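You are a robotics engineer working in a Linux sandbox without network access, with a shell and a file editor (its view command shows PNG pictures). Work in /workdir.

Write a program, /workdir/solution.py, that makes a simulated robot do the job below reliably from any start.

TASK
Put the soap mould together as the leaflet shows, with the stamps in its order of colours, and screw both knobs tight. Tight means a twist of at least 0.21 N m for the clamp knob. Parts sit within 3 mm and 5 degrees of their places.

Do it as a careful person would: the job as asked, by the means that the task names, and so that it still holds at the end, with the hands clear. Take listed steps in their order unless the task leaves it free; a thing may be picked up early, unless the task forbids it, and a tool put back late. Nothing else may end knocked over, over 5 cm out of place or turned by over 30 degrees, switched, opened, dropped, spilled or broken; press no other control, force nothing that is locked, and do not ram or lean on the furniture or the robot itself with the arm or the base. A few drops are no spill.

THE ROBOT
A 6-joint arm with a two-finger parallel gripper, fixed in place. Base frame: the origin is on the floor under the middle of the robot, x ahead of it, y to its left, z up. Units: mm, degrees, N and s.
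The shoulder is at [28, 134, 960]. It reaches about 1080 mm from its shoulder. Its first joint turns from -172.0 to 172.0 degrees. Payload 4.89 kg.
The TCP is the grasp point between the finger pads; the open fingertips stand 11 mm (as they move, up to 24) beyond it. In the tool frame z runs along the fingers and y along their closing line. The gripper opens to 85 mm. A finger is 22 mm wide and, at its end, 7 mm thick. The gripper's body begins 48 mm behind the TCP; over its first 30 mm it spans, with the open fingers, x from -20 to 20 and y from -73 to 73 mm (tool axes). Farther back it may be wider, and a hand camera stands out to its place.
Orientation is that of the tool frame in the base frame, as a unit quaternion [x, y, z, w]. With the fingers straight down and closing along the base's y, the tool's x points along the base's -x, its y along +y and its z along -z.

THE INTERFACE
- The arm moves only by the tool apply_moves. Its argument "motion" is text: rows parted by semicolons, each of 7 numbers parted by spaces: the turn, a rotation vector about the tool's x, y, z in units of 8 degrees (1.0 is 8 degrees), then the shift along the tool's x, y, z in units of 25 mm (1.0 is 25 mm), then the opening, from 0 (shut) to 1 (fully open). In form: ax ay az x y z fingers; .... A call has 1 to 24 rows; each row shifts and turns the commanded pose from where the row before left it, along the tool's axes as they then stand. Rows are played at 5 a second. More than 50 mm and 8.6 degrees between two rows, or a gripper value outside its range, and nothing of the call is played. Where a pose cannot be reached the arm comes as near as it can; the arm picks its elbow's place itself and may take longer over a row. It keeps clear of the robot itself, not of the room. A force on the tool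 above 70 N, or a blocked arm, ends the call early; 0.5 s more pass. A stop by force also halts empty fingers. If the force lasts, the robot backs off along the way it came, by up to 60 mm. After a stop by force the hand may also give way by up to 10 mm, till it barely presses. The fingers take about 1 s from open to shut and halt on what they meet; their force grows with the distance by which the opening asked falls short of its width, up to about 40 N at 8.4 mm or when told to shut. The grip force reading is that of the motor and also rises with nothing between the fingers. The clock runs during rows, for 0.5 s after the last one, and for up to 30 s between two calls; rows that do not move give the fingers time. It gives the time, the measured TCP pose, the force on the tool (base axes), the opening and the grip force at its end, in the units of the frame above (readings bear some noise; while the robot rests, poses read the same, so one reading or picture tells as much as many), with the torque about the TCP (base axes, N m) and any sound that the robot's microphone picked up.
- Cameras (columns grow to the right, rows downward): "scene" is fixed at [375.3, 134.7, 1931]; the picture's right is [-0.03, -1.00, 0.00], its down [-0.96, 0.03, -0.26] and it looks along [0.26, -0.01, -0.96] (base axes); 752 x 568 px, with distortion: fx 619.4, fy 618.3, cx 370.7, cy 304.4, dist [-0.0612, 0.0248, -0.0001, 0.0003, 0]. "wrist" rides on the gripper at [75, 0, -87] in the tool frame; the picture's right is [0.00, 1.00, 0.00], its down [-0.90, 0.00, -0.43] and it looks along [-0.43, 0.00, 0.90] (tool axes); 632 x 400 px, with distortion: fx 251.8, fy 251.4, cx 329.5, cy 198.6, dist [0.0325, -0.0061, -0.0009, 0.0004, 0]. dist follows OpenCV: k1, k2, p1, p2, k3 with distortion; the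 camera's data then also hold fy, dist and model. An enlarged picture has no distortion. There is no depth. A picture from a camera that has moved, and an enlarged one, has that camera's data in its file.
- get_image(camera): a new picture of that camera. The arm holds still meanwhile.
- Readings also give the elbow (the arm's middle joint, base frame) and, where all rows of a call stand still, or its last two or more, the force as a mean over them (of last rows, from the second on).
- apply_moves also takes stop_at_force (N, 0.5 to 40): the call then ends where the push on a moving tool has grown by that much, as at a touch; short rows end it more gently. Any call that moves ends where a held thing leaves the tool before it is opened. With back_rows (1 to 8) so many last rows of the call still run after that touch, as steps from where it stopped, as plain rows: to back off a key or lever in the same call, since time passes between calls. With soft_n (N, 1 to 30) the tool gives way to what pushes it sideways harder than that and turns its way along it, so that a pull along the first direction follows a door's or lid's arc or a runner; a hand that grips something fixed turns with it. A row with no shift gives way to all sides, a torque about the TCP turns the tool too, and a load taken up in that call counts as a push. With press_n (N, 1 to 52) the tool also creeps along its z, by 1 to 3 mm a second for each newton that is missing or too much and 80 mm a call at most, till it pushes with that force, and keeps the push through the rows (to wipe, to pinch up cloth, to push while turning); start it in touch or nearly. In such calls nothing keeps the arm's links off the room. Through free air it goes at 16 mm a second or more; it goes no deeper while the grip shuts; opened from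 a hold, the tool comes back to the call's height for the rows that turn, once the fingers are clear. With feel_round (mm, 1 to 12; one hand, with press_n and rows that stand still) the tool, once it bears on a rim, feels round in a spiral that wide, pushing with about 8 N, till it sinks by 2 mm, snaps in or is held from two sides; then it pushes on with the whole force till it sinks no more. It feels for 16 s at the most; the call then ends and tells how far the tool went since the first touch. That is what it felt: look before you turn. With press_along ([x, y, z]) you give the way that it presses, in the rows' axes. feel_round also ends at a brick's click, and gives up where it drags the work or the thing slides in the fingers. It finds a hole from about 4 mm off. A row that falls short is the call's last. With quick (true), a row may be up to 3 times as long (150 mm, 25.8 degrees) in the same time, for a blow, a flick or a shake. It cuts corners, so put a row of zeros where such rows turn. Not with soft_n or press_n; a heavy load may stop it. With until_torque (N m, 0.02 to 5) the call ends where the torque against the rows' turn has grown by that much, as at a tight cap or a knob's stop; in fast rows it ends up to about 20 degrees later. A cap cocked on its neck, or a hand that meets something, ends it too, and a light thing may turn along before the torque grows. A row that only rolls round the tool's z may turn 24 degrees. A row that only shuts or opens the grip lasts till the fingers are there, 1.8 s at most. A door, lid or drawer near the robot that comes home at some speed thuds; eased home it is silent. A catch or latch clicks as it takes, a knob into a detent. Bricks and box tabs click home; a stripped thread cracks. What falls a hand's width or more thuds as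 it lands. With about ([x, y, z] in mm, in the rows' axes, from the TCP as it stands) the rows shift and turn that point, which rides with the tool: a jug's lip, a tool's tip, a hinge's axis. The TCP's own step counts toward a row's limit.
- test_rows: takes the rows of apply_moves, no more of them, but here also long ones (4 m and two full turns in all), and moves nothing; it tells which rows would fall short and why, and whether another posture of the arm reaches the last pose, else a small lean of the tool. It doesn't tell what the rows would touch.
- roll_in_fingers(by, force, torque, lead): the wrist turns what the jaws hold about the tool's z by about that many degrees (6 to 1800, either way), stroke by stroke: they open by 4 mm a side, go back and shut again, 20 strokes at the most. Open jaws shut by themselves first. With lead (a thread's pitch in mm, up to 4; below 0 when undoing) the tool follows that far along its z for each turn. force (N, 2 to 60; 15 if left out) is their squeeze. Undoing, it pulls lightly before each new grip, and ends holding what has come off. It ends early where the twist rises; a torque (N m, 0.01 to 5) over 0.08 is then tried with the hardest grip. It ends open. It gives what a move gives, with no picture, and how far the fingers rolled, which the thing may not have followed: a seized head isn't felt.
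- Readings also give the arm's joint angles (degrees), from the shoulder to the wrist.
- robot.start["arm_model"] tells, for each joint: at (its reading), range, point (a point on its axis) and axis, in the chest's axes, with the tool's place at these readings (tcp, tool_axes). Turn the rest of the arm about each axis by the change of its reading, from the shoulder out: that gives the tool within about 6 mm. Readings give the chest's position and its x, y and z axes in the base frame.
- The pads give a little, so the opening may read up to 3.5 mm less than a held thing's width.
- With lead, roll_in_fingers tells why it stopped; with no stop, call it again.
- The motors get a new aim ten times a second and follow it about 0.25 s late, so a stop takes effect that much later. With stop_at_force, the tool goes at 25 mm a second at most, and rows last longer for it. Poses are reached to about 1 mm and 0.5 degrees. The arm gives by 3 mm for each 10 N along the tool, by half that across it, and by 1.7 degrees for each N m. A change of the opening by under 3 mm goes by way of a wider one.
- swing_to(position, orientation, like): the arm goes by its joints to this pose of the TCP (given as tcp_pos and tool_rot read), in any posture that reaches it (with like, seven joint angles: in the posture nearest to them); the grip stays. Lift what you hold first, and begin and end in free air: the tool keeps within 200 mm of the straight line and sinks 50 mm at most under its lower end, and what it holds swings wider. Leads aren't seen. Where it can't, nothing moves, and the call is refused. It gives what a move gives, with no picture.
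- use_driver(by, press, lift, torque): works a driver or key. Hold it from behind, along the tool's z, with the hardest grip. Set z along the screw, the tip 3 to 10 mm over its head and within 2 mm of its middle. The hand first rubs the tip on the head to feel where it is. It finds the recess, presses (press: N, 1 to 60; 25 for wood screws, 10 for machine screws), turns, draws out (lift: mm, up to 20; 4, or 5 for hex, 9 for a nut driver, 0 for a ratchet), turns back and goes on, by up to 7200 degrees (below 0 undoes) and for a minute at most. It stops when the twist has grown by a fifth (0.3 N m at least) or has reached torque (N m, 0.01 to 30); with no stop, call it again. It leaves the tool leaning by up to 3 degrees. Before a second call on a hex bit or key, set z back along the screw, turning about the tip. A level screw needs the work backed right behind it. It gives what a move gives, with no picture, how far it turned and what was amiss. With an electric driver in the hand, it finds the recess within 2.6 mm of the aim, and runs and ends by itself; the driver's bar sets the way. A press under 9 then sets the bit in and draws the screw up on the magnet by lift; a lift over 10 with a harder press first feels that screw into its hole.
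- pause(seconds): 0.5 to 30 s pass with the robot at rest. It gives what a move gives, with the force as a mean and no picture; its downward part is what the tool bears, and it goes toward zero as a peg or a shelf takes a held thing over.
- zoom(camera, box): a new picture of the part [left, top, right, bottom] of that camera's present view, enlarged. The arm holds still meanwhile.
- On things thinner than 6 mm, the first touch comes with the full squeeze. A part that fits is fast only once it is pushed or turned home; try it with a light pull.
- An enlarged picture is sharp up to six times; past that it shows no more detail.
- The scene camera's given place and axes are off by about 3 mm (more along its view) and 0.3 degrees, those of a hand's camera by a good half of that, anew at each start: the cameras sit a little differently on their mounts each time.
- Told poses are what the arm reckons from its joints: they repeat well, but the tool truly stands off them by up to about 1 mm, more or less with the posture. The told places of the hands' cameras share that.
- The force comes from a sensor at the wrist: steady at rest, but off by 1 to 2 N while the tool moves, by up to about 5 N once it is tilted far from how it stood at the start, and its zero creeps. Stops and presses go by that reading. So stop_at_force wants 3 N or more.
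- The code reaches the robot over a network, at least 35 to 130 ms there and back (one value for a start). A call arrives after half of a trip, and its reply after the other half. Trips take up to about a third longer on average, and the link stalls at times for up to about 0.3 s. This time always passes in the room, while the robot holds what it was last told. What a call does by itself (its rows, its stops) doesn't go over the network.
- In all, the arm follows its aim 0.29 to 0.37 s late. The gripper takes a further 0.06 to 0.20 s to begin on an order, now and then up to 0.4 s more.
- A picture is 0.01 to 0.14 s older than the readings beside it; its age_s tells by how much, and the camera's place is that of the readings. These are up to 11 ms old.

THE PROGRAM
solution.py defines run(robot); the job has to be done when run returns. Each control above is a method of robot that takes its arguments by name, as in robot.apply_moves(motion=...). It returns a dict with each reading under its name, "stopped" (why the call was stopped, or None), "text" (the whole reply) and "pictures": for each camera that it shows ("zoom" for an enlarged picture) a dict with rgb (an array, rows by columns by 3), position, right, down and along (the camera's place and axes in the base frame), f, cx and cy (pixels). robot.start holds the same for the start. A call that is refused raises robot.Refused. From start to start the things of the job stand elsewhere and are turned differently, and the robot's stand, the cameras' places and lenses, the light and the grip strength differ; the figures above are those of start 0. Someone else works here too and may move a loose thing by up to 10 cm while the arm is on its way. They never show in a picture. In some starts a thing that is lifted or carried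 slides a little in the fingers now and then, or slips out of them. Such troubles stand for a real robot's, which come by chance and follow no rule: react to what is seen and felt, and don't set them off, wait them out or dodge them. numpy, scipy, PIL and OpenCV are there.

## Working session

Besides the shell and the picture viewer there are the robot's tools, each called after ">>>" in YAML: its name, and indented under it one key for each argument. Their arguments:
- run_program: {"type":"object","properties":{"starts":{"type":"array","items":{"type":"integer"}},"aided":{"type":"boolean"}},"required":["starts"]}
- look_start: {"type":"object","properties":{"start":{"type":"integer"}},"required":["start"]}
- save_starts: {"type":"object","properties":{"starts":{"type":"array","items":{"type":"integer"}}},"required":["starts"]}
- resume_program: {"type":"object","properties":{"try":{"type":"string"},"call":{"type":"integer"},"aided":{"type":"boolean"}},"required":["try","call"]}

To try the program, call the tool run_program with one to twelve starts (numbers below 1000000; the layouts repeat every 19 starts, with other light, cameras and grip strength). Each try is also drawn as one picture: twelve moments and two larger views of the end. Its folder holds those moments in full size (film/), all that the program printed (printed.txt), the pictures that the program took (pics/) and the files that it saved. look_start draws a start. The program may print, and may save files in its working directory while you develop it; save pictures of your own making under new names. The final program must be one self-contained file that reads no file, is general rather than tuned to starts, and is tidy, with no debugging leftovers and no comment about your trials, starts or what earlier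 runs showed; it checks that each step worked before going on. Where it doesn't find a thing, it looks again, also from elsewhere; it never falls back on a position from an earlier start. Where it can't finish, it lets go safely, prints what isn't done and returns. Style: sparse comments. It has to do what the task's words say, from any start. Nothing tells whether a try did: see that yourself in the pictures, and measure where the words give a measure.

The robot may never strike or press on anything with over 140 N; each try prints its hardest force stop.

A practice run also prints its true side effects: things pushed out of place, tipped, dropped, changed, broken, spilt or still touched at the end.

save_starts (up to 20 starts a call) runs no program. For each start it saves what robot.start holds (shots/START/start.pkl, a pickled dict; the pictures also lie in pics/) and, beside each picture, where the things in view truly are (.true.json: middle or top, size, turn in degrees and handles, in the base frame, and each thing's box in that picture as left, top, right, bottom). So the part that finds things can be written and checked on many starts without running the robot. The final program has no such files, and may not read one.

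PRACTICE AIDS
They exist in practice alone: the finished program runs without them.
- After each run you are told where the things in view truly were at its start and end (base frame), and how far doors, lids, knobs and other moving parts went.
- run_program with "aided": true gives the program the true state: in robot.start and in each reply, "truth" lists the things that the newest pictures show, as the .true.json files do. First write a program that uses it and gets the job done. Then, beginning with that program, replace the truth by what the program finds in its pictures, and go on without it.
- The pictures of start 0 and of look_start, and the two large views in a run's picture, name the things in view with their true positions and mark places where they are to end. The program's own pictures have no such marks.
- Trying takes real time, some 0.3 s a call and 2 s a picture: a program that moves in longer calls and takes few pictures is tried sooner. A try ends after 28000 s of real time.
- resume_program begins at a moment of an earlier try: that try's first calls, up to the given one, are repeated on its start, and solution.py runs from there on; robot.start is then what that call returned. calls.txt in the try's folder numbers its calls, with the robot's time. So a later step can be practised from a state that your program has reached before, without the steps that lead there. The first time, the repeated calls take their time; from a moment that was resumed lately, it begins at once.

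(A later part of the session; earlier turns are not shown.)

```bash
cd /workdir && cat src/c_arm.py src/d_vision.py
```

```text
# ---------------------------------------------------------------- the arm

FULL_OPEN = 85.0
ROLL_LIMIT = 167.0
CAMERA_PITCH = 25.5
CAMERA = shift(75, 0, -87) @ turn(Y, -CAMERA_PITCH) @ turn(Z, 90)


def tip_length(opening):
    """How far the fingertips stand beyond the TCP."""
    return np.sqrt(57.5 ** 2 - (opening / 2 - 5.7) ** 2) - 33


def finger_solids(opening):
    tip, inner = tip_length(opening), opening / 2
    solids = [block((-20, 20), (-38, 38), (-100, -54))]
    for s in (-1, 1):
        solids += [block((-11, 11), (s * inner, s * (inner + 7.5)), (tip - 18, tip)),
                   block((-11, 11), (s * inner, s * (inner + 14)), (tip - 37, tip - 18)),
                   block((-16, 16), (s * inner, s * (inner + 32)), (tip - 55, tip - 37)),
                   block((-20, 20), (s * 8, s * max(inner + 33, 54)), (-64, tip - 55)),
                   block((-14, 14), (s * 30, s * 75), (-96, -56))]
    return solids


@functools.lru_cache(None)
def hand_balls(opening):
    """The fingers and the rest of the hand, each as points and radii in the tool's frame."""
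    solids = finger_solids(opening)
    fingers = np.vstack([solid.skin(5) for solid in solids if solid.half[0] < 12])
    links = np.vstack([solid.skin(12) for solid in solids if solid.half[0] >= 12])
    balls = np.array([(0, 0, -105, 45), (0, 0, -140, 45), (0, 0, -175, 45), (81, 0, -100, 26), (55, 0, -118, 17),
                      (-48, 0, -95, 24), (-48, 0, -118, 24)], float)
    return (fingers, 0.0), (links, 2.0), (balls[:, :3], balls[:, 3])


class Arm:
    UPPER, FORE, OFFSET, WRIST, TOOL = 425.0, 392.0, 134.0, 100.0, 242.0

    def __init__(self, robot):
        self.robot = robot
        self.origin = np.add(robot.start["chest position"], robot.start["arm_model"]["point"][0])
        self.opening = FULL_OPEN
        self.read(robot.start)
        self.aim = self.T

    def read(self, reply):
        self.reply = reply
        self.T = pose(Rotation.from_quat(reply["tool_rot"]).as_matrix(), reply["tcp_pos"])
        self.force = np.array(reply.get("mean force", reply["contact_force"]))
        self.width = reply["gripper_width"]
        return reply

    def posture(self, T):
        """The last joint's angle and the links as balls, or None if T is out of reach."""
        z = T[:3, 2]
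        wrist = T[:3, 3] - self.TOOL * z
        offset = wrist - self.origin
        if np.hypot(*offset[:2]) < 260:
            return None
        pan = np.arctan2(offset[1], offset[0]) - np.arcsin(self.OFFSET / np.hypot(*offset[:2]))
        ahead, left = np.array([np.cos(pan), np.sin(pan), 0]), np.array([-np.sin(pan), np.cos(pan), 0])
        if abs(z @ left) > 0.9:
            return None
        outward = unit(np.cross(z, left))
        knuckle = wrist - self.WRIST * outward
        span = knuckle - self.OFFSET * left - self.origin
        length = np.linalg.norm(span)
        if not 190 < length < self.UPPER + self.FORE - 8:
            return None
        lift = np.arctan2(span @ ahead, span[2]) - np.arccos(
            (self.UPPER ** 2 + length ** 2 - self.FORE ** 2) / (2 * self.UPPER * length))
        elbow = self.origin + self.UPPER * (np.sin(lift) * ahead + np.cos(lift) * Z)
        forearm = self.origin + span - elbow
        fold = bearing((forearm[2], forearm @ ahead)) % 360 + bearing((outward @ ahead, outward[2]))
        if fold > 238 - 45 * max(0, z @ left):  # the wrist would meet its stop or the stand
            return None
        roll = bearing((-outward @ T[:3, 0], z @ np.cross(-outward, T[:3, 0])))
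        links = [(wrist + 60 * z, wrist - 30 * z, 3, 48), (wrist, knuckle - 30 * outward, 3, 48),
                 (knuckle, self.origin + span - 30 * left, 4, 50), (self.origin + span, elbow, 8, 48),
                 (elbow - 20 * left, elbow + 160 * left, 3, 68)]
        return (roll, np.vstack([np.linspace(a, b, n) for a, b, n, _ in links]),
                np.concatenate([[r] * n for _, _, n, r in links]))

    def reaches(self, T):
        found = self.posture(T)
        return found is not None and abs(found[0]) < ROLL_LIMIT

    def between(self, A, B, stride=45.0, sweep=8.0):
        """Poses from A to B in a straight line, the wrist rolling the way that its joint allows."""
        tilt = swing(A[:3, 2], B[:3, 2])
        lean = gap(np.eye(4), tilt)[3:]
        roll = gap(pose((tilt @ A)[:3, :3], 0), pose(B[:3, :3], 0))[5]
        ends = self.posture(A), self.posture(B)
        if None not in ends:
            travel = ends[1][0] - ends[0][0]
            pan = bearing(B[:3, 3] - self.origin) - bearing(A[:3, 3] - self.origin)
            roll += 360 * round((travel - pan - roll) / 360)
        count = max(np.linalg.norm(B[:3, 3] - A[:3, 3]) / stride, (abs(roll) + np.linalg.norm(lean)) / sweep, 1)
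        return [pose((turn(lean, s) @ A @ turn(Z, s * roll))[:3, :3], A[:3, 3] + s * (B[:3, 3] - A[:3, 3]))
                for s in np.linspace(0, 1, int(np.ceil(count)) + 1)[1:]]

    def play(self, poses, **options):
        """Moves through the poses, one row each. True if nothing ended the move early."""
        for first in range(0, len(poses), 24):
            rows = []
            for T in poses[first:first + 24]:
                step = gap(self.aim, T)
                rows.append(" ".join("%.5f" % v for v in (*step[3:] / 8, *step[:3] / 25, self.opening / FULL_OPEN)))
                self.aim = T
            reply = self.read(self.robot.apply_moves(motion="; ".join(rows), **options))
            if reply["stopped"] or "out of reach" in reply["text"]:
                self.aim = self.T
                return False
        return True

    def move(self, *stops, stride=45.0, rest=0, **options):
        poses, last = [], self.aim
        for T in stops:
            if max(apart(last, T)) > 0.01:
                poses += poses[-1:] + self.between(last, T, stride)
            last = T
        return self.play((poses or [last]) + [last] * rest, **options)

    def travel(self, *stops, rest=0):
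        """A move through free air; the reckoned aim is trimmed by the readings before and after it."""
        self.aim = self.aim @ twist(0.7 * gap(self.aim, self.T))
        return self.move(*stops, rest=rest)

    def settle(self, T, within=0.25):
        """Brings the tool as near to T as it will come. Each try starts higher, as small steps are ignored."""
        self.travel(T, rest=1)
        for _ in range(3):
            error = gap(self.T, T)
            if np.hypot(*error[:2]) < within and abs(error[2]) < 1 and np.abs(error[3:]).max() < 0.2:
                break
            self.aim = self.T
            self.play([raised(T, 3), raised(T, 1.5), T, T])

    def set_fingers(self, opening):
        self.opening = float(np.clip(opening, 0, FULL_OPEN))
        self.play([self.aim])

    def still(self):
        """The force at rest."""
        self.play([self.aim] * 2)
        return self.force


# ---------------------------------------------------------------- pictures and edge fitting

class View:
    """An enlarged picture from the hand's camera."""

    def __init__(self, picture, eye, opening):
        self.eye, self.opening, self.rgb = eye, opening, picture["rgb"]
        axes = np.array([picture["right"], picture["down"], picture["along"]], float).T
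        self.told = pose(Rotation.from_matrix(axes).as_matrix(), picture["position"])
        self.f, self.centre = picture["f"], np.array([picture["cx"], picture["cy"]])
        self.levels = {}

    @property
    def mount(self):
        """Where the camera would be if it sat just as it should on the hand."""
        return pose(self.eye.bias[:3, :3].T @ self.told[:3, :3], self.told[:3, 3] - self.eye.bias[:3, 3])

    @property
    def T(self):
        return self.mount @ self.eye.error

    @property
    def tool(self):
        return self.mount @ inv(CAMERA)

    def level(self, n):
        if n not in self.levels:
            self.levels[n] = cv2.pyrDown(self.level(n - 1)) if n else self.rgb
        return self.levels[n]

    def project(self, points):
        local = carry(inv(self.T), points)
        return local[..., :2] / np.maximum(local[..., 2:], 1) * self.f + self.centre

    def frames(self, pixels, border=4):
        return ((pixels > border) & (pixels < np.array(self.rgb.shape[1::-1]) - 1 - border)).all(-1)

    def shows(self, points, solids=(), grow=1.0):
        """Which points lie in the picture with neither the fingers nor the solids before them."""
        seen = self.frames(self.project(points))
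        eye, tool = self.T[:3, 3], self.tool
        for solid in [part.moved(tool) for part in finger_solids(self.opening)] + list(solids):
            if seen.any():
                seen[seen] = ~solid.hides(eye, points[seen], grow)
        return seen

    def free(self):
        """A mask of the pixels that the fingers leave free."""
        mask = np.pad(np.ones(np.array(self.rgb.shape[:2]) - 2, np.uint8), 1)
        for solid in finger_solids(self.opening)[1:]:
            if solid.T[2, 3] > -70:
                outline = self.project(carry(self.tool, solid.skin(200)))
                hull = cv2.convexHull(np.clip(outline, -9000, 9000).astype(np.int32))
                cv2.fillConvexPoly(mask, hull, 0)
                cv2.polylines(mask, [hull], True, 0, int(self.f / 40))
        return mask

    def colours(self, points):
        pixels = self.project(points).astype(np.float32)
        grid = pixels.reshape(len(pixels), -1, 2)
        found = cv2.remap(self.rgb, grid[..., 0], grid[..., 1], cv2.INTER_LINEAR)
        return found.reshape(*pixels.shape[:-1], 3).astype(float)


class Eye:
    """The hand's camera. bias is how its told pose differs from the tool's readings, in the base's axes;
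    error is how far it truly sits from its seat on the hand."""

    def __init__(self, robot, arm):
        self.robot, self.arm = robot, arm
        self.lens = robot.start["pictures"]["wrist"]
        self.size = np.array(self.lens["rgb"].shape[1::-1], float)
        self.error, self.bias, self.biases = np.eye(4), np.eye(4), []

    def zoom(self, middle, times):
        half = self.size / times / 2
        middle = np.clip(middle, half, self.size - half)
        reply = self.robot.zoom(camera="wrist", box=[float(v) for v in (*middle - half, *middle + half)])
        view = View(reply["pictures"]["zoom"], self, self.arm.width)
        mount = self.arm.T @ CAMERA
        self.biases.append(np.r_[(view.told - mount)[:3, 3], mount[:3, :3] @ gap(mount, view.told)[3:]])
        self.bias = twist(np.median(self.biases[:200], axis=0))
        return view

    def pixels(self, tool, points):
        local = carry(inv(tool @ CAMERA @ self.error), points)
        flat = local[..., :2] / np.maximum(local[..., 2:], 1)
        spread = (flat ** 2).sum(-1, keepdims=True)
        k1, k2 = self.lens["dist"][:2]
        warp = 1 + k1 * np.minimum(spread, 2.5) + k2 * np.minimum(spread, 2.5) ** 2
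        return flat * warp * self.lens["f"] + (self.lens["cx"], self.lens["cy"])

    def shoot(self, points, least=2.5, most=6.0):
        """As few pictures as hold the points, each enlarged at least so many times."""
        pixels = self.pixels(self.arm.T, points)
        pixels = pixels[((pixels > 0) & (pixels < self.size)).all(1)]
        if not len(pixels):
            return []
        low, high = pixels.min(0) - 7, pixels.max(0) + 7
        counts = np.ceil((high - low) / self.size * least).astype(int)
        cell = (high - low) / counts
        times = min(most, (self.size / cell).min())
        middles = [low + cell * (np.array(index) + 0.5) for index in np.ndindex(*counts)]
        return [self.zoom(m, times) for m in middles if (np.abs(pixels - m) < cell / 2).all(1).any()]

    def panorama(self):
        return [self.zoom(self.size * (u, v), 2.4) for v in (0.21, 0.6) for u in (0.3, 0.7)]


class Trace:
    """The edges of a shape that one view shows, and the picture's contrast across them."""
    STEP = 0.5

    def __init__(self, shape, T, view, solids, lengthwise):
        self.view = view
        self.faint = (0.3, 0.7) if shape.disc else (0, 0.5)  # the strengths that count for nothing and in full
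        eye = carry(inv(T), view.T[:3, 3])
        sight = unit(eye - shape.edges[:, :3])
        facing = np.maximum((sight * shape.edges[:, 6:9]).sum(1), (sight * shape.edges[:, 9:]).sum(1))
        keep = (facing > 0.07) & (np.abs((sight * shape.edges[:, 3:6]).sum(1)) < 0.93)
        if not lengthwise:
            keep &= np.abs(shape.edges[:, 3]) < 0.9
        if not shape.disc:
            keep &= ~shape.solid.hides(eye, shape.edges[:, :3], -0.4)
        keep[keep] = view.shows(carry(T, shape.edges[keep, :3]), solids, 0.8)
        self.edges, self.line = shape.edges[keep], shape.line[keep]

    def scan(self, T, reach):
        view = self.view
        points = carry(T, self.edges[:, :3])
        self.origin = view.project(points)
        along = unit(view.project(points + self.edges[:, 3:6] @ T[:3, :3].T) - self.origin)
        self.across = along[:, ::-1] * (1, -1)
        self.scale = view.f / np.median(carry(inv(view.T), points)[:, 2])
        self.reach = max(2.0, reach * self.scale)
        level = int(np.clip(np.ceil(np.log2(self.reach / 14)), 0, 3))
        self.grain = 2 ** level
        count = int((self.reach / self.grain + 3) / self.STEP)
        steps = np.arange(-count, count + 1) * self.STEP
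        self.offsets = steps * self.grain
        line = (self.origin / self.grain)[:, None] + steps[:, None] * self.across[:, None]
        profile = 0
        for aside in (-1.2, 0, 1.2):
            grid = (line + aside * along[:, None]).astype(np.float32)
            profile = profile + cv2.remap(view.level(level), grid[..., 0], grid[..., 1], cv2.INTER_CUBIC,
                                          borderMode=cv2.BORDER_REPLICATE) / np.float32(3)
        slope = ndimage.gaussian_filter1d(profile, 0.75 / self.STEP, axis=1, order=1) / self.STEP
        light = ndimage.uniform_filter1d(profile.mean(2), 9, axis=1)
        self.contrast = np.linalg.norm(slope, axis=2) / (light + 40)
        self.strength = self.contrast ** 2 / (self.contrast ** 2 + 0.03 ** 2)

    def match(self):
        """For each sample the offset of the likeliest edge, and its strength."""
        c = self.contrast
        peak = np.zeros(c.shape, bool)
        peak[:, 1:-1] = (c[:, 1:-1] >= c[:, :-2]) & (c[:, 1:-1] > c[:, 2:])
        merit = peak * self.strength * c ** 0.3 * np.exp(-(self.offsets / self.reach) ** 2)
        best = np.clip(merit.argmax(1), 1, c.shape[1] - 2)
        rows = np.arange(len(best))
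        before, at, after = c[rows, best - 1], c[rows, best], c[rows, best + 1]
        fine = np.clip((before - after) / (2 * (before - 2 * at + after) - 1e-9), -1, 1)
        return self.offsets[best] + fine * self.STEP * self.grain, self.strength[rows, best] * peak[rows, best]

    def slopes(self, T):
        """Pixels across each edge for a step of the part (six numbers) and of the camera (six more)."""
        to_camera = inv(self.view.T) @ T
        local = carry(to_camera, self.edges[:, :3])
        sideways = -(self.across * local[:, :2]).sum(1) / local[:, 2]
        push = np.c_[self.across, sideways] * self.view.f / local[:, 2:]
        own = push @ to_camera[:3, :3]
        return np.hstack([own, np.radians(np.cross(self.edges[:, :3], own)), -push, -np.radians(np.cross(local, push))])


def traces_of(shape, T, views, solids, lengthwise=True):
    near = [s for s in solids if s.distance(T[:3, 3]) < shape.size.max() / 2 + 120
            and s.top > T[2, 3] - shape.size.min() / 2 + 2]
    traces = [Trace(shape, T, view, near, lengthwise) for view in views
              if view.frames(view.project(carry(T, shape.edges[::7, :3]))).any()]
    return [trace for trace in traces if len(trace.edges) > (5 if lengthwise else 1)]


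def slide(traces, T, moves, reach):
    """Of some small steps of the part, the one that lays most of its edges on contrast."""
    total = np.zeros(len(moves))
    for trace in traces:
        trace.scan(T, reach)
        index = np.rint((trace.slopes(T)[:, :6] @ moves.T - trace.offsets[0]) / (trace.STEP * trace.grain))
        inside = (index >= 0) & (index < len(trace.offsets))
        merit = trace.strength * np.minimum(trace.contrast / 0.15, 1) ** 0.5
        found = np.take_along_axis(merit, np.where(inside, index, 0).astype(int), 1) * inside
        total += (found / np.sqrt(np.bincount(trace.line)[trace.line])[:, None]).sum(0)
    return moves[np.argmax(total - 1e-3 * np.linalg.norm(moves, axis=1))]


def tally(traces, T, strict=False):
    """How much edge the pictures bear out, and how much is in sight; short edges count for more than their length."""
    found = total = 0.0
    for trace in traces:
        trace.scan(T, 0.8)
        offset, strength = trace.match()
        miss = np.abs(offset) / np.hypot(1.2, 0.5 * trace.scale)
        hits = np.interp(strength, trace.faint, (0, 1)) * (1 / (1 + 6 * miss ** 2) if strict else miss < 1)
        weights = 1 / np.sqrt(np.bincount(trace.line)[trace.line])
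        found, total = found + hits @ weights, total + weights.sum()
    return found, total


def fit(shape, T, views, solids=(), slack=(3, 3, 1, 1, 1, 2), search=0.0, reaches=(2, 1.2, 0.7, 0.5), eye=None):
    """Lays a shape's edges on those in the views. Gives its pose and the share of them that is borne out.

    slack is how far the pose may be from T, along and round its own axes; search is the radius of a first
    search over the table; with eye, that camera's error is fitted too.
    """
    traces = traces_of(shape, T, views, solids)
    if not traces:
        return T, 0.0
    if search:
        span = np.linspace(-search, search, 2 * int(min(search / 0.6, 12)) + 1)
        moves = np.array([(x, y, 0) for x in span for y in span]) @ T[:3, :3]
        T = T @ twist(slide(traces, T, np.hstack([moves, 0 * moves]), 1.3 * search))
        traces = traces_of(shape, T, views, solids) or traces
    guess, count = T, 12 if eye else 6
    stiffness = 1 / np.r_[slack, 2, 2, 2, 0.3, 0.3, 0.3][:count] ** 2
    for reach in reaches:
        slopes, offsets, weights, widths = [], [], [], []
        for trace in traces:
            trace.scan(T, reach)
            offset, strength = trace.match()
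            noise = np.hypot(0.5 * trace.grain, 0.12 * trace.scale)
            slopes.append(trace.slopes(T)[:, :count] / noise)
            offsets.append(offset / noise)
            weights.append(strength ** 2 / np.sqrt(np.bincount(trace.line)[trace.line]))
            widths.append(np.full(len(offset), max(1.0, 0.25 * trace.reach / noise)))
        slopes, offsets, weights, widths = map(np.concatenate, (slopes, offsets, weights, widths))
        drift = np.r_[gap(guess, T), gap(np.eye(4), eye.error) if eye else []]
        step = np.zeros(count)
        for loosen in (3, 2, 1.4, 1, 1):
            trust = weights / (1 + ((offsets - slopes @ step) / (widths * loosen)) ** 2) ** 2
            step = np.linalg.solve(slopes.T @ (slopes * trust[:, None]) + np.diag(stiffness),
                                   slopes.T @ (trust * offsets) - stiffness * drift)
        T = T @ twist(step[:6])
        if eye:
            eye.error = eye.error @ twist(step[6:])
    found, total = tally(traces, T)
    return T, (found + 1.5) / (total + 3)
```

```bash
cd /workdir && cat src/e_bench.py; sed -n 1,250p src/f_find.py
```

```text
# ---------------------------------------------------------------- the bench and the ways across it

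class Part:
    def __init__(self, shape, T):
        self.shape, self.T = shape, T
        self.fitted, self.tight, self.failures = False, False, 0
        self.missed = []  # tool poses in which it could not be taken

    @property
    def solid(self):
        return self.shape.solid.moved(self.T)


def floor_at(point):
    """The height of what lies under a point of the mould's frame."""
    if abs(point[0]) < BASE.size[0] / 2 and abs(point[1]) < BASE.size[1] / 2:
        return 0.0
    return MAT if MAT_X[0] < point[0] < MAT_X[1] and MAT_Y[0] < point[1] < MAT_Y[1] else TABLE


class Bench:
    """What is known to stand within reach."""

    def __init__(self, arm):
        self.arm = arm
        self.mould = self.frame = self.table = self.leaflet = self.held = self.hold = None
        self.fixed = [block((300, 1400), (-900, 1100), (0, BENCH_HEIGHT + 100))]
        self.parts, self.gone = [], []
        self.trail = []  # the last poses that the tool went to

    def set_mould(self, T):
        """Until parts are listed, the table's place is told by the mould's."""
        self.mould = T
        self.frame = shift(*T[:3, 3]) @ turn(Z, bearing(T[:3, 0]))
        self.table = self.table if self.parts else self.frame
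        table, *walls = (solid.moved(self.table) for solid in surroundings())
        self.fixed = [table] + [solid.moved(self.frame) for solid in fixtures()] + walls
        self.fixed.append(self.leaflet or LEAFLET_ROOM.moved(self.frame))

    def set_leaflet(self, T):
        self.fixed[-1] = self.leaflet = block((-214, 214), (-155, 152), (-130, 3)).moved(T)

    def local(self, points):
        return carry(inv(self.frame), points)

    def missing(self, shape):
        return KIT[shape] - sum(part.shape is shape for part in self.parts)

    def fitted(self, shape):
        return any(part.shape is shape and part.fitted for part in self.parts)

    def forget(self, part):
        self.parts.remove(part)
        self.gone.append(part)

    def solids(self, *without):
        return self.fixed + [part.solid for part in self.parts if part not in without and part is not self.held]

    def room(self, T, obstacles, opening, load=None):
        """How much room the hand, its load and the arm have with the tool at T."""
        posture = self.arm.posture(T)
        if posture is None or abs(posture[0]) > ROLL_LIMIT:
            return -np.inf
        groups = hand_balls(round(opening)) + ((load,) if load else ())
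        least = 30.0
        for points, radii in groups:
            least = min(least, obstacles.room(carry(T, points), radii))
            if least < -3:
                return least
        return min(least, obstacles.room(posture[1], posture[2] + 12))

    def route(self, goal, start=None):
        """The corners of the lowest clear way to the goal, if there is one."""
        arm, obstacles = self.arm, Obstacles(self.solids())
        opening = max(arm.width, arm.opening)
        load = loose_load = None
        if self.held:
            points = carry(self.hold, self.held.shape.solid.skin(6))
            load, loose_load = (points, 0.0), (points, 0.12 * np.linalg.norm(points, axis=1))

        def clear(A, B, margin):
            return all(self.room(T, obstacles, opening, loose_load if margin > 8 else load) > margin
                       for T in arm.between(A, B, 14))

        def corner(T, rise, pull):
            if pull is None:  # a load is carried over the table rather than over its edge
                return shift(np.clip(TABLE_X[0] + 110 - self.local(T[:3, 3])[0], 0, rise), 0, rise) @ T
            return shift(*rise * (Z + pull * unit((arm.origin - T[:3, 3]) * (1, 1, 0)))) @ T

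        start = arm.aim if start is None else start
        tight = [min(self.room(T, obstacles, opening, load), 8) - 1.5 for T in (start, goal)]
        low = max(start[2, 3], goal[2, 3])
        if min(tight) > 6 and clear(start, goal, 20):
            return [goal]
        for pull, detour in [(None, False)] * bool(self.held) + [(0, False), (0.7, False), (0, True), (0.7, True)]:
            for lift in (0, 12, 25, 40, 60, 85, 120, 170, 230):
                corners = [corner(T, low + lift - T[2, 3], pull) for T in (start, goal)]
                if detour:
                    corners.insert(1, downward((550, 180, low + lift), 190))
                if (all(clear(A, B, 11) for A, B in zip(corners, corners[1:]))
                        and clear(start, corners[0], tight[0]) and clear(corners[-1], goal, tight[1])):
                    return corners + [goal]
        return None

    def go(self, goal, rest=1):
        arm, corners = self.arm, self.route(goal)
        if not corners and self.room(arm.T, Obstacles(self.solids()), arm.width) < 12:
            inward = unit((arm.origin - arm.T[:3, 3]) * (1, 1, 0))
            escapes = [shift(*40 * (Z + share * inward)) @ arm.T for share in (0, 1, -1)]
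            arm.move(next(filter(arm.reaches, escapes), escapes[0]), stride=10, stop_at_force=15, rest=1)
            corners = self.route(goal)
        for via in self.trail:
            if not corners and self.room(via, Obstacles(self.solids()), arm.width) > 18:
                legs = self.route(via), self.route(goal, via)
                corners = all(legs) and legs[0] + legs[1]
        if not corners:
            raise Trouble("there is no clear way for the hand")
        self.trail = [goal] + self.trail[:5]
        if not arm.travel(*corners, rest=rest):
            raise Trouble("the move ended early: %s" % (arm.reply["stopped"] or "out of reach"))

    def vantages(self, target, distance, lean, around, above=12.0):
        """Clear tool poses from which the camera sees the target at this distance and lean from upright.

        around is the side that it looks from, 0 being the robot's; above is the sight line's angle to the fingers.
        """
        obstacles = Obstacles(self.solids())
        toward = bearing(self.arm.origin - target) % 360
        wanted = (turn(Z, toward + around) @ turn(Y, lean))[:3, 2]
        spare = (turn(Z, toward) @ turn(Y, 55))[:3, 2]
        for share, stretch, heading in itertools.product(np.linspace(0, 1, 11), (1, 1.25), (0, -35, 35)):
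            away = unit(wanted + share * (spare - wanted))
            T = downward((0, 0, 0), toward + heading)
            T = swing((T @ turn(Y, -above))[:3, 2], -away) @ T
            T = shift(*(target + stretch * distance * away - carry(T, CAMERA[:3, 3]))) @ T
            if self.room(T, obstacles, self.arm.opening) > 18:
                yield T


# ---------------------------------------------------------------- finding things

class Mosaic:
    """The pictures from one place, laid out on a level plane; rows run along its x, columns along its y."""

    def __init__(self, views, frame, xs, ys, grain=1.0):
        self.plane = frame @ shift(xs[0], ys[0]) @ np.diag([grain, grain, 1, 1])
        self.eye = views[0].T[:3, 3]
        size = int((ys[1] - ys[0]) / grain), int((xs[1] - xs[0]) / grain)
        total, weight = np.zeros(size[::-1] + (3,), np.float32), np.zeros(size[::-1], np.float32)
        for view in views:
            plane = inv(view.T) @ self.plane
            lens = np.array([[view.f, 0, view.centre[0]], [0, view.f, view.centre[1]], [0, 0, 1]])
            warp = functools.partial(cv2.warpPerspective, M=lens @ plane[:3, [1, 0, 3]], dsize=size,
                                     flags=cv2.INTER_LINEAR | cv2.WARP_INVERSE_MAP)
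            ahead = np.add.outer(plane[2, 0] * np.arange(size[1]), plane[2, 1] * np.arange(size[0])) + plane[2, 3] > 0
            share = warp(cv2.distanceTransform(view.free(), cv2.DIST_L1, 3)) * ahead
            blur = max(0.1, 0.4 * grain * view.f / abs(carry(inv(frame), view.T[:3, 3])[2]))
            total += warp(cv2.GaussianBlur(view.rgb, (0, 0), blur)) * share[..., None]
            weight += share
        self.valid = weight > 1
        self.rgb = np.rint(total / np.maximum(weight, 1e-3)[..., None]).astype(np.uint8)

    def place(self, pixel):
        return carry(self.plane, (*pixel, 0))

    def pixels(self, points):
        """Where the sight lines to these points meet the plane."""
        eye, local = (carry(np.linalg.inv(self.plane), some) for some in (self.eye, points))
        return eye[:2] + (local[..., :2] - eye[:2]) * eye[2] / (eye[2] - local[..., 2:])

    def sample(self, image, pixels):
        grid = pixels.astype(np.float32).reshape(len(pixels), -1, 2)
        return cv2.remap(image, grid[..., 1], grid[..., 0], cv2.INTER_LINEAR).reshape(*pixels.shape[:-1], -1)

    def segments(self):
        """The ends of the straight edges."""
        ends = cv2.createLineSegmentDetector().detect(self.rgb[..., 0].copy())[0]
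        return [] if ends is None else list(ends.reshape(-1, 2, 2)[..., ::-1].astype(float))

    def edge_field(self):
        """Each pixel's edge as a vector at twice its normal's angle, at most 1 long."""
        logs = np.log(self.rgb + np.float32(25))
        down, across = (cv2.Scharr(logs, cv2.CV_32F, dx, 1 - dx, scale=1 / 32) for dx in (0, 1))
        field = np.dstack([(down ** 2 - across ** 2).sum(2), 2 * (down * across).sum(2)])
        inside = cv2.erode(self.valid.astype(np.uint8), np.ones((3, 3)))
        return field * (inside / (np.linalg.norm(field, axis=2) + 0.06 ** 2))[..., None]


def hsv(rgb):
    """Hue in degrees, saturation and value."""
    rgb = np.asarray(rgb, np.float32)
    return np.moveaxis(cv2.cvtColor(rgb.reshape(-1, 1, 3) + 1, cv2.COLOR_RGB2HSV).reshape(rgb.shape), -1, 0)


def patches(mask, least):
    """The pixels of each connected patch."""
    labels, _ = ndimage.label(cv2.morphologyEx(mask.astype(np.uint8), cv2.MORPH_OPEN, np.ones((3, 3))))
    found = [np.argwhere(labels[box] == n + 1) + (box[0].start, box[1].start)
             for n, box in enumerate(ndimage.find_objects(labels))]
    return [pixels for pixels in found if len(pixels) >= least]


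def find_base(views):
    """The base's pose, by its red mark."""
    mosaic = Mosaic(views, shift(z=BENCH_HEIGHT - TABLE), (250, 1100), (-450, 900))
    hue, saturation, _ = hsv(mosaic.rgb)
    for pixels in patches(mosaic.valid & (np.abs((hue + 182) % 360 - 180) < 16) & (saturation > 0.35), 500):
        middle = pixels.mean(0)
        spread, axes = np.linalg.eigh(np.cov(pixels.T))
        width, length = np.sqrt(12 * spread)
        if width < 16 and 100 < length < 135:
            place = mosaic.place(middle)
            T = shift(*place) @ turn(Z, bearing(axes[:, 0] * np.sign(axes[:, 0] @ place[:2]))) @ shift(x=93)
            T, backing = fit(BASE, T, views, slack=(6, 6, 6, 0.3, 0.3, 2), search=8, reaches=(5, 3, 2, 1))
            if backing > 0.5:
                return T
    return None


def find_leaflet(view, frame):
    """The leaflet's pose, by its pale margin against the table."""
    logs = np.log(view.rgb + np.float32(10))
    pale = cv2.GaussianBlur(logs[..., 2] - logs[..., 0], (0, 0), 1.5)
    rim, outward = [], []
    for x in np.linspace(-200, 200, 16):
        rim, outward = rim + [(x, -148.5, 0)], outward + [-Y]
    for y, side in itertools.product(np.linspace(-140, 20, 10), (-1, 1)):
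        rim, outward = rim + [(210 * side, y, 0)], outward + [side * X]
    places = np.array([(x, y, 0) for x in range(100, 300, 4) for y in range(-140, 140, 4)], float)
    best = -np.inf, None
    for yaw in np.arange(-24, 24, 1.5):
        lead = 0
        for step in (-10, 8):
            points = carry(leaflet_pose(0, 0, yaw), np.add(rim, step * np.array(outward))) + places[:, None]
            pixels = view.project(carry(frame, points)).astype(np.float32)
            lead = lead - np.sign(step) * cv2.remap(pale, pixels[..., 0], pixels[..., 1], cv2.INTER_LINEAR,
                                                    borderMode=cv2.BORDER_REPLICATE).mean(1)
        if lead.max() > best[0]:
            best = lead.max(), frame @ leaflet_pose(*places[lead.argmax(), :2], yaw)
    T, backing = fit(LEAFLET, best[1], [view], slack=(6, 6, 6, 1, 2, 2), reaches=(7, 4, 2.5, 1.5))
    return T if backing > 0.5 else None


def read_plan(view, leaflet):
    """The paper's colour, and the stamps' colours peg by peg, from the panel that shows the mould from above."""
    xs, ys = np.arange(10, 195, 0.5), np.arange(-62, -140, -0.5)
    panel = view.colours(carry(leaflet, np.stack(np.broadcast_arrays(xs, ys[:, None], 0), -1)))
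    white = np.percentile(panel, 80, axis=(0, 1))
    hue, saturation, value = hsv(panel / white * 200)
    found = patches(ndimage.binary_fill_holes((saturation > 0.3) & (value > 25)), 8000)
    if len(found) != 1:
        return None
    low, high = np.percentile(found[0], [0.5, 99.5], axis=0)
    red = found[0][(np.abs((hue + 182) % 360 - 180) < 12)[tuple(found[0].T)] & (saturation > 0.55)[tuple(found[0].T)]]
    if len(red) < 100:
        return None
    way = np.sign(np.median(red[:, 0]) - (low + high)[0] / 2)
    hues = []
    for peg in PEGS:
        row, column = np.rint((low + high) / 2 - way * (high - low) * peg / BASE.size[:2]).astype(int)
        hues.append(hsv(np.mean(panel[row - 5:row + 6, column - 5:column + 6] / white * 200, axis=(0, 1)))[0])
    order = [min(HUES, key=lambda colour: abs((h - HUES[colour] + 180) % 360 - 180)) for h in hues]
    return (white, order) if all(order.count(colour) == KIT[STAMPS[colour]] for colour in HUES) else None


def looks_like(materials, rgb):
    hue, saturation, value = hsv(rgb)
    return np.any([((hue - h0) % 360 <= h1 - h0) & (s0 <= saturation) & (saturation <= s1)
                   & (v0 <= value) & (value <= v1)
                   for (h0, h1), (s0, s1), (v0, v1) in map(MATERIALS.get, materials.split())], axis=0)


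class Layer:
    """The table as the pictures from several places show it at one height: what lies at that height agrees."""
    GRAIN = 1.5

    def __init__(self, stations, frame, xs, ys, white):
        self.frame = frame
        self.mosaics = [Mosaic(views, frame, xs, ys, self.GRAIN) for views in stations]
        self.count = np.maximum(sum(mosaic.valid.astype(np.float32) for mosaic in self.mosaics), 1)
        self.edges = sum(mosaic.edge_field for mosaic in self.mosaics) / self.count[..., None]
        self.white = white

    def masks(self, material):
        return [looks_like(material, mosaic.rgb * (200 / self.white)) & mosaic.valid for mosaic in self.mosaics]

    def share(self, material):
        return sum(mask / self.count for mask in self.masks(material))

    def lines(self):
        """The middles and directions of the straight edges."""
        lines, segments = [], sum((mosaic.segments for mosaic in self.mosaics), [])
        for a, b in sorted(segments, key=lambda ends: -np.linalg.norm(ends[0] - ends[1])):
            repeats = (np.linalg.norm((a + b) / 2 - middle) < 40 and np.abs(([a, b] - middle) @ across).max() < 1.2
                       for middle, _, across in lines)
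            if np.linalg.norm(b - a) * self.GRAIN > 35 and not any(repeats):
                along = unit(b - a)
                lines.append(((a + b) / 2, along, np.array([-along[1], along[0]])))
        return lines

    def discs(self, shape):
        """Scores and places of round patches of the shape's colour."""
        radius = np.hypot(*np.mgrid[-20:21, -20:21]) * self.GRAIN / (shape.size[0] / 2)
        core, rim = (radius > 0.4) & (radius < 0.9), (radius > 1.3) & (radius < 1.7)
        score = cv2.filter2D(self.share(shape.material), -1, core / core.sum() - rim / rim.sum())
        peaks = np.argwhere((score > 0.25) & (score == ndimage.maximum_filter(score, 21)))
        return [(score[tuple(peak)], shift(*self.mosaics[0].place(peak))) for peak in peaks]

    def rectangles(self, material, length, width):
        """Scores and poses of level rectangles of this size and colour."""
        long, short = round(length / self.GRAIN), round(width / self.GRAIN)
        maps = np.dstack([self.edges, self.share(material)]).astype(np.float32)
        size = np.array([long + 50, short + 6])
        found = []
        for middle, along, across in self.lines:
            origin = middle - size[0] * along - size[1] * across
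            strip = cv2.warpAffine(maps, np.c_[across, along, origin][::-1], 2 * size[::-1],
                                   flags=cv2.INTER_LINEAR | cv2.WARP_INVERSE_MAP)
            crosswise = strip[..., :2] @ (along[0] ** 2 - along[1] ** 2, 2 * along[0] * along[1])
            flanks = np.maximum(cv2.blur(-crosswise, (1, long)), 0)
            heads = np.maximum(cv2.blur(crosswise, (short, 2)), 0) + 0.1
            colour = cv2.blur(strip[..., 2], (max(short - 2, 1), long))
            score = np.minimum(colour / 0.6, 1) * np.cbrt(
                np.roll(flanks, short // 2, 1) * np.roll(flanks, short // 2 - short, 1)
                * np.sqrt(np.roll(heads, long // 2, 0) * np.roll(heads, long // 2 - long, 0)))
            score = score[long // 2:-long // 2, short // 2:-short // 2]
            peak = np.unravel_index(score.argmax(), score.shape)
            if score[peak] > 0.25:
                place = self.mosaics[0].place(origin + (peak[0] + long // 2) * along + (peak[1] + short // 2) * across)
                found.append((score[peak], pose((self.frame @ turn(Z, bearing(along)))[:3, :3], place)))
        return found


class Leaning:
    """Finds boards that lie aslant, by edges that the pictures from several places put in mid-air."""

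    def __init__(self, layer, shape, obstacles):
        self.mosaics, self.shape, self.obstacles = layer.mosaics, shape, obstacles
        self.maps = [np.dstack([mosaic.edge_field, mask, mosaic.valid]).astype(np.float32)
                     for mosaic, mask in zip(self.mosaics, layer.masks(shape.material))]

    def along(self, a, b, count):
        """The mean edge strength, and the share of the board's colour, along lines from a to b."""
        points, total = np.linspace(a, b, count), 0
        for mosaic, maps in zip(self.mosaics, self.maps):
            pixels = mosaic.pixels(points)
            u, v = np.moveaxis(unit(pixels[-1] - pixels[0]), -1, 0)
            even, odd, colour, seen = np.moveaxis(mosaic.sample(maps, pixels), -1, 0)
            total = total + np.mean([np.maximum(even * (v * v - u * u) - odd * 2 * u * v, 0), colour, seen], axis=1)
        return total[:2] / np.maximum(total[2], 2)

    def score(self, middle, along, across):
        """How well the pictures show the board's wide face, for each of many poses."""
        long, short = along * self.shape.size[0] / 2, across * self.shape.size[2] / 2
        flanks = [self.along(middle + side - long, middle + side + long, 24)[0] for side in (short, -short)]
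        heads = [self.along(middle + end - short, middle + end + short, 6)[0] + 0.1 for end in (long, -long)]
        colour = self.along(middle - 0.9 * long - 0.5 * short, middle + 0.9 * long + 0.5 * short, 16)[1]
        return np.minimum(colour / 0.6, 1) * np.cbrt(np.prod(flanks, 0) * np.sqrt(np.prod(heads, 0)))

    def edges(self):
        """The ends of edges in mid-air: each end of a line in one picture is tried at every height."""
        heights, found = BENCH_HEIGHT + np.arange(0, 130, 3), []
        for mosaic, maps in zip(self.mosaics, self.maps):
            for ends in mosaic.segments:
                beside = ends.mean(0) + np.outer((-3, 3), unit(ends[1] - ends[0])[::-1] * (1, -1))
                sights = [mosaic.place(end) - mosaic.eye for end in ends]
                if np.linalg.norm(sights[0] - sights[1]) > 30 and mosaic.sample(maps, beside)[:, 2].max() > 0.5:
                    a, b = (mosaic.eye + np.outer(heights - mosaic.eye[2], sight / sight[2]) for sight in sights)
                    a, b = np.repeat(a, len(b), 0), np.tile(b, (len(a), 1))
                    strength = self.along(a, b, 8)[0] - 0.05 * np.abs(unit(b - a)[:, 2])
                    a, b = a[strength.argmax()], b[strength.argmax()]
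                    if strength.max() > 0.4 and self.obstacles.room((a + b)[None] / 2) > 3:
                        found.append((a, b))
        return found

    def board(self, a, b):
        """The score and pose of the likeliest board that has this for a part of a long edge."""
        length, thickness, width = self.shape.size
        along, rolls = unit(b - a), np.radians(np.arange(0, 360, 3))[:, None]
        level = unit(np.cross(Z, along))
        ways = np.cos(rolls) * level + np.sin(rolls) * np.cross(along, level)
        strength = self.along(a + width * ways, b + width * ways, 12)[0]
        across = ways[np.argmax(strength * self.along(a + 0.2 * width * ways, b + 0.8 * width * ways, 12)[1])]
        middles = (a + b + width * across) / 2 + np.outer(np.arange(-length / 2, length / 2, 1.5), along)
        best = np.array([middles[self.score(middles, along, across).argmax()], along, across])
        for spread in (2.5, 2.5, 2, 1.5, 1.5, 1, 0.7):
```

```bash
cd /workdir && sed -n 251,470p src/f_find.py
```

```text
            noise = np.random.normal(0, spread, (3, 300, 3)) * np.reshape((1, 2 / length, 1 / width), (3, 1, 1))
            middles, alongs, acrosses = best[:, None] + noise * np.linspace(0, 1, 300)[:, None]
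            poses = np.array([middles, unit(alongs), unit(np.cross(np.cross(alongs, acrosses), alongs))])
            scores = self.score(*poses)
            best = poses[:, scores.argmax()]
        middle, along, across = best
        T = pose(np.c_[along, np.cross(across, along), across], middle)
        return scores.max(), T @ shift(y=np.sign(T[:3, 1] @ (middle - self.mosaics[0].eye)) * thickness / 2)

    def boards(self):
        return [found for found in itertools.starmap(self.board, self.edges()) if found[0] > 0.3]


def upward(T):
    """Which of a part's axes is nearest to upright."""
    return int(np.abs(T[2, :3]).argmax())


def colour_match(shape, T, views, solids, white):
    """The share of the part's upper face that has its colour."""
    up = upward(T)
    grid = np.array(list(itertools.product((-0.8, -0.45, 0.45, 0.8), repeat=3))) * shape.size / 2
    if shape.disc and up != 2:
        T, up = T @ turn(Z, bearing(T[2, :2])), 0
    if shape.disc:
        grid *= 0.8 if up == 2 else 0.4
    grid[:, up] = np.sign(T[2, up]) * shape.size[up] / 2
    points = carry(T, grid)
    near = [solid for solid in solids if solid.distance(T[:3, 3]) < shape.size.max() / 2 + 120]
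    seen = [points[view.shows(points, near, -0.5)] for view in views]
    colours = [view.colours(some) for view, some in zip(views, seen) if len(some)]
    return looks_like(shape.material, np.vstack(colours) * (200 / white)).mean() if colours else 0.5


def rest_poses(shape, T, solids):
    """The ways that a part could lie at about T, level or leaning on what is under it."""
    obstacles, up = Obstacles(solids), upward(T)
    level = pose((swing(T[:3, up] * np.sign(T[2, up]), Z) @ T)[:3, :3], T[:3, 3])
    foot = shape.solid.skin(max(2.5, shape.size.max() / 60)) @ level[:3, :3].T
    foot = foot[foot[:, 2] < foot[:, 2].min() + 0.01] * (1, 1, 0)
    found = []
    for nudge in (0 * X, 5 * X, -5 * X, 5 * Y, -5 * Y):
        heights = obstacles.ground(T[:3, 3] + nudge + foot + (shape.size[up] / 2 + 8) * Z)
        plane = optimize.linprog([0, 0, 1], -foot - Z, -heights, bounds=(None, None)).x
        if plane is not None:
            normal = unit(np.r_[-plane[:2], 1])
            rest = pose((swing(Z, normal) @ level)[:3, :3], (*T[:2, 3], plane[2] + shape.size[up] / 2 / normal[2]))
            if abs(rest[2, 3] - T[2, 3]) < 11 and all(np.any(np.array(apart(rest, old)) > (2, 2.5)) for old in found):
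                found.append(rest)
    return found


class Sighting:
    """Some views of one part."""

    def __init__(self, shape, views, solids, white):
        self.shape, self.views, self.solids, self.white = shape, views, solids, white

    def fit(self, T, slack, reaches=(1.8, 1.2, 0.7, 0.5), search=0.0, by_colour=True):
        """The pose near T that fits best, and how sure it is by edges and colour."""
        T, backing = fit(self.shape, T, self.views, self.solids, slack, search, reaches)
        if by_colour and self.shape is not KNOB:  # a knob's top mirrors the light
            backing *= min(1, 0.3 + colour_match(self.shape, T, self.views, self.solids, self.white) / 0.8)
        return T, backing

    def best(self, fits):
        return max(fits, key=lambda found: found[1] + 0.06 * self.shape.disc * found[0][2, 2])

    def cross_edges(self, T):
        return tally(traces_of(self.shape, T, self.views, self.solids, lengthwise=False), T)

    def slots_shown(self, T):
        """How well the edges across a board bear this pose out: they alone tell where its slots are."""
        found, total = self.cross_edges(T)
        return found - total / 2

    def held(self, hold):
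        """How a part that sat like this sits in the fingers now, and how sure that is.

        It may have sunk, shifted and pivoted between the pads; of two poses that look alike, the nearer is believed.
        """
        shape, tool, across = self.shape, self.views[0].tool, np.abs(hold[1, :3]) > 0.7
        down = tool[:3, :3] @ unit(tool[2, :3] * (-1, 0, -1))
        level, pads = np.cross(down, tool[:3, 1]), carry(tool, 16 * Z)
        loose = 6 if shape.disc else 1

        def refit(guess, give, spin, reaches=(1.5, 1, 0.6, 0.5)):
            slack = np.r_[np.where(across, 0.5, give), np.where(across, spin, 0.5)]
            return fit(shape, guess, self.views, self.solids, slack, 0, reaches)

        def merit(guess):
            way, turned = carry(guess @ inv(T), pads) - pads, apart(guess, T)[1] / loose
            sunk = np.interp(way @ down, (-3, 0, 1, 6), (2, 0.2, 0, 1))
            doubt = min(0.3 * (way @ level) ** 2, 4.8 / loose) + sunk + min(0.3 * turned, 1)
            return tally(traces, guess, strict=True)[0] - doubt

        T, _ = refit(tool @ hold, 0.1, 0.1, (2.5, 1.5, 0.8, 0.5))
        traces = traces_of(shape, T, self.views, self.solids)
        pivots = [about(pads, turn(tool[:3, 1], pitch * min(loose, 2.5))) for pitch in np.arange(-13.5, 14, 1.5)]
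        asides = [shift(*aside * level) for aside in np.arange(-9, 9.1, 1.5) if abs(aside) > 2]
        guesses = []
        for steps, count in ((pivots, 10), (asides, 3)):
            poses = [shift(*drop * down) @ step @ T for drop in np.arange(-3, 16, 1.5) for step in steps]
            guesses += sorted(poses, key=merit)[-count:]
        unmoved = refit(T, 0.5, 0.3 * loose)
        slid = max((refit(guess, 1.5, 1.5 * loose, (2.5, 1.5, 0.8, 0.5)) for guess in guesses),
                   key=lambda found: merit(found[0]))
        clear = merit(slid[0]) > merit(unmoved[0]) + 0.6 and shape.stray(slid[0], T) > 2.2
        T, sureness = slid if clear else unmoved
        return inv(tool) @ T, sureness

    def wrong_way_up(self, T):
        """A stamp's top bears a pattern; its underside is plain, with a dark hole."""
        span, votes = np.arange(-14, 14.1, 0.25), 0
        radius = np.hypot(span[:, None], span)
        band = (radius > 7.5) & (radius < 13)
        for view in self.views:
            facing = unit(carry(inv(T), view.T[:3, 3]))[2]
            face = carry(T, np.stack(np.broadcast_arrays(span[:, None], span, 5.25 * np.sign(facing)), -1))
            light = np.log(view.colours(face).max(2) + 10)
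            relief = np.abs(ndimage.gaussian_filter(light, 1.2) - ndimage.gaussian_filter(light, 6))
            plain = np.percentile(relief[band], 90) < 0.04
            holed = np.median(light[band]) - np.median(light[radius < 2.5]) > 0.1
            votes += facing * abs(facing) * (-1 if plain and holed else 1)
        return bool(votes < 0)

    def locate(self, guesses, search):
        slack = (4, 4, 3, 6, 6, 10) if self.shape.disc else (4, 4, 3, 3, 3, 3)
        return self.best(self.fit(guess, slack, reaches, radius) for guess in guesses
                         for radius, reaches in ((0, (1.8, 1.2, 0.7)), (search, (3, 2, 1.2, 0.7))))

    def other_stances(self, T):
        """A disc at about T, lying flat and standing on its rim."""
        ground = Obstacles(self.solids).ground(T[None, :3, 3] + 10 * Z)[0]
        foot = shift(*T[:2, 3], ground)
        return [raised(foot, self.shape.size[2] / 2)] + [
            raised(foot, self.shape.size[0] / 2) @ turn(Z, yaw) @ turn(Y, 90) for yaw in range(0, 180, 20)]

    def recognise(self, T, search):
        """Like fit, for a part that lies loose and may be tilted or either way up."""
        shape = self.shape
        found = self.locate([T] + rest_poses(shape, T, self.solids), search)
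        if shape.disc and found[1] < 0.8:
            found = self.best([found, self.locate(self.other_stances(T), 10)])
        spins = [turn(Z, yaw) for yaw in ((0, 15, 30) if shape is KNOB else (0,))]
        fits = [self.fit(found[0] @ flip @ spin, (2, 2, 2, 2, 2, 8))
                for flip in (np.eye(4), shape.flip) for spin in spins]
        if shape is KNOB:
            T, sureness = self.best(fits)
        elif shape.disc:
            T, sureness = fits[self.wrong_way_up(found[0])]
        else:
            T, sureness = max(fits, key=lambda found: found[1] + self.slots_shown(found[0]) / 50)
        resting = [self.fit(guess, (1, 1, 0.5, 0.5, 0.5, 2)) for guess in rest_poses(shape, T, self.solids)]
        T, sureness = max([(T, sureness - 0.03)] + resting, key=lambda found: found[1])
        return T, sureness - self.doubt(T)

    def doubt(self, T):
        """It speaks against a pose if it hangs in the air, or if only a board's long edges bear it out."""
        afloat = Obstacles(self.solids).room(carry(T, self.shape.solid.skin(6)))
        found, total = self.cross_edges(T)
        share = 1 if self.shape.disc else (found + 2) / (total + 2)
        return np.interp(afloat, (3, 25), (0, 0.25)) + np.interp(share, (0.5, 0.75), (0.12, 0))


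def take_stock(stations, bench, xs, ys, white, heights):
    """Adds to the bench's list the missing parts that lie on this stretch of the table, at one of these heights."""
    views = sum(stations, [])
    layer = functools.lru_cache(6)(lambda z: Layer(stations, bench.frame @ shift(z=z), xs, ys, white))

    def explained(shape, point):
        """The share of the sight lines through a point that meet a listed part of this shape."""
        eyes = np.array([view.T[:3, 3] for view in views if view.frames(view.project(point))] or [point + 400 * Z])
        hits = [part.solid.hides(eyes, 2 * point - eyes, 3) for part in bench.parts if part.shape is shape]
        return np.any(hits, axis=0).mean()

    def hints(shape):
        if shape.disc:
            return [(score - explained(shape, T[:3, 3]), T)
                    for z in {15 * round((z + 6) / 15) for z in heights} for score, T in layer(z).discs(shape)]
        return [(score, T @ shift(z=-shape.size[up] / 2) @ turn(X, 90 * (2 - up)))
                for up in (2, 1) for z in {5 * round((z + shape.size[up]) / 5) for z in heights}
                for score, T in layer(z).rectangles(shape.material, shape.size[0], shape.size[3 - up])]

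    def taken(shape, T):
        core = carry(T, np.outer(np.linspace(-0.3, 0.3, 9), X) * shape.size)
        inside = [part.solid.distance(core) < shape.size.min() / 2 for part in bench.parts]
        inside += [bench.leaflet.distance(core) < 6, BASE.solid.distance(bench.local(core)) < 0]
        x, y, z = bench.local(T[:3, 3])
        return (np.any(inside, axis=0).mean() > 0.5 or x < TABLE_X[0] - 6 or abs(y) > TABLE_Y[1] - 10 or z < TABLE - 10
                or sum(part.shape is shape and apart(part.T, T)[0] < 12 for part in bench.gone) > 1)

    def add(shape, T):
        if bench.missing(shape) and not taken(shape, T):
            bench.parts.append(Part(shape, T))

    for shape in sorted(KIT, key=lambda shape: -shape.size[0]):
        tried, found, tries = [], [], 16 if shape is KNOB else 2 + 2 * bench.missing(shape)
        sighting = Sighting(shape, views, bench.solids(), white)
        for score, T in sorted(hints(shape) if bench.missing(shape) else [], key=lambda hint: -hint[0]):
            fresh = all(apart(T, old)[0] > 12 for old in tried) and not taken(shape, T)
            if fresh and len(tried) < tries and bench.missing(shape):
                tried.append(T)
                T, sureness = sighting.recognise(T, 4)
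                if shape.disc and sureness > 0.8:
                    add(shape, T)
                elif sureness > 0.5 * shape.disc:
                    found.append((score + sureness, T))
        for merit, T in sorted(found, key=lambda pair: -pair[0]):
            if merit > 1.05:
                add(shape, T)
```

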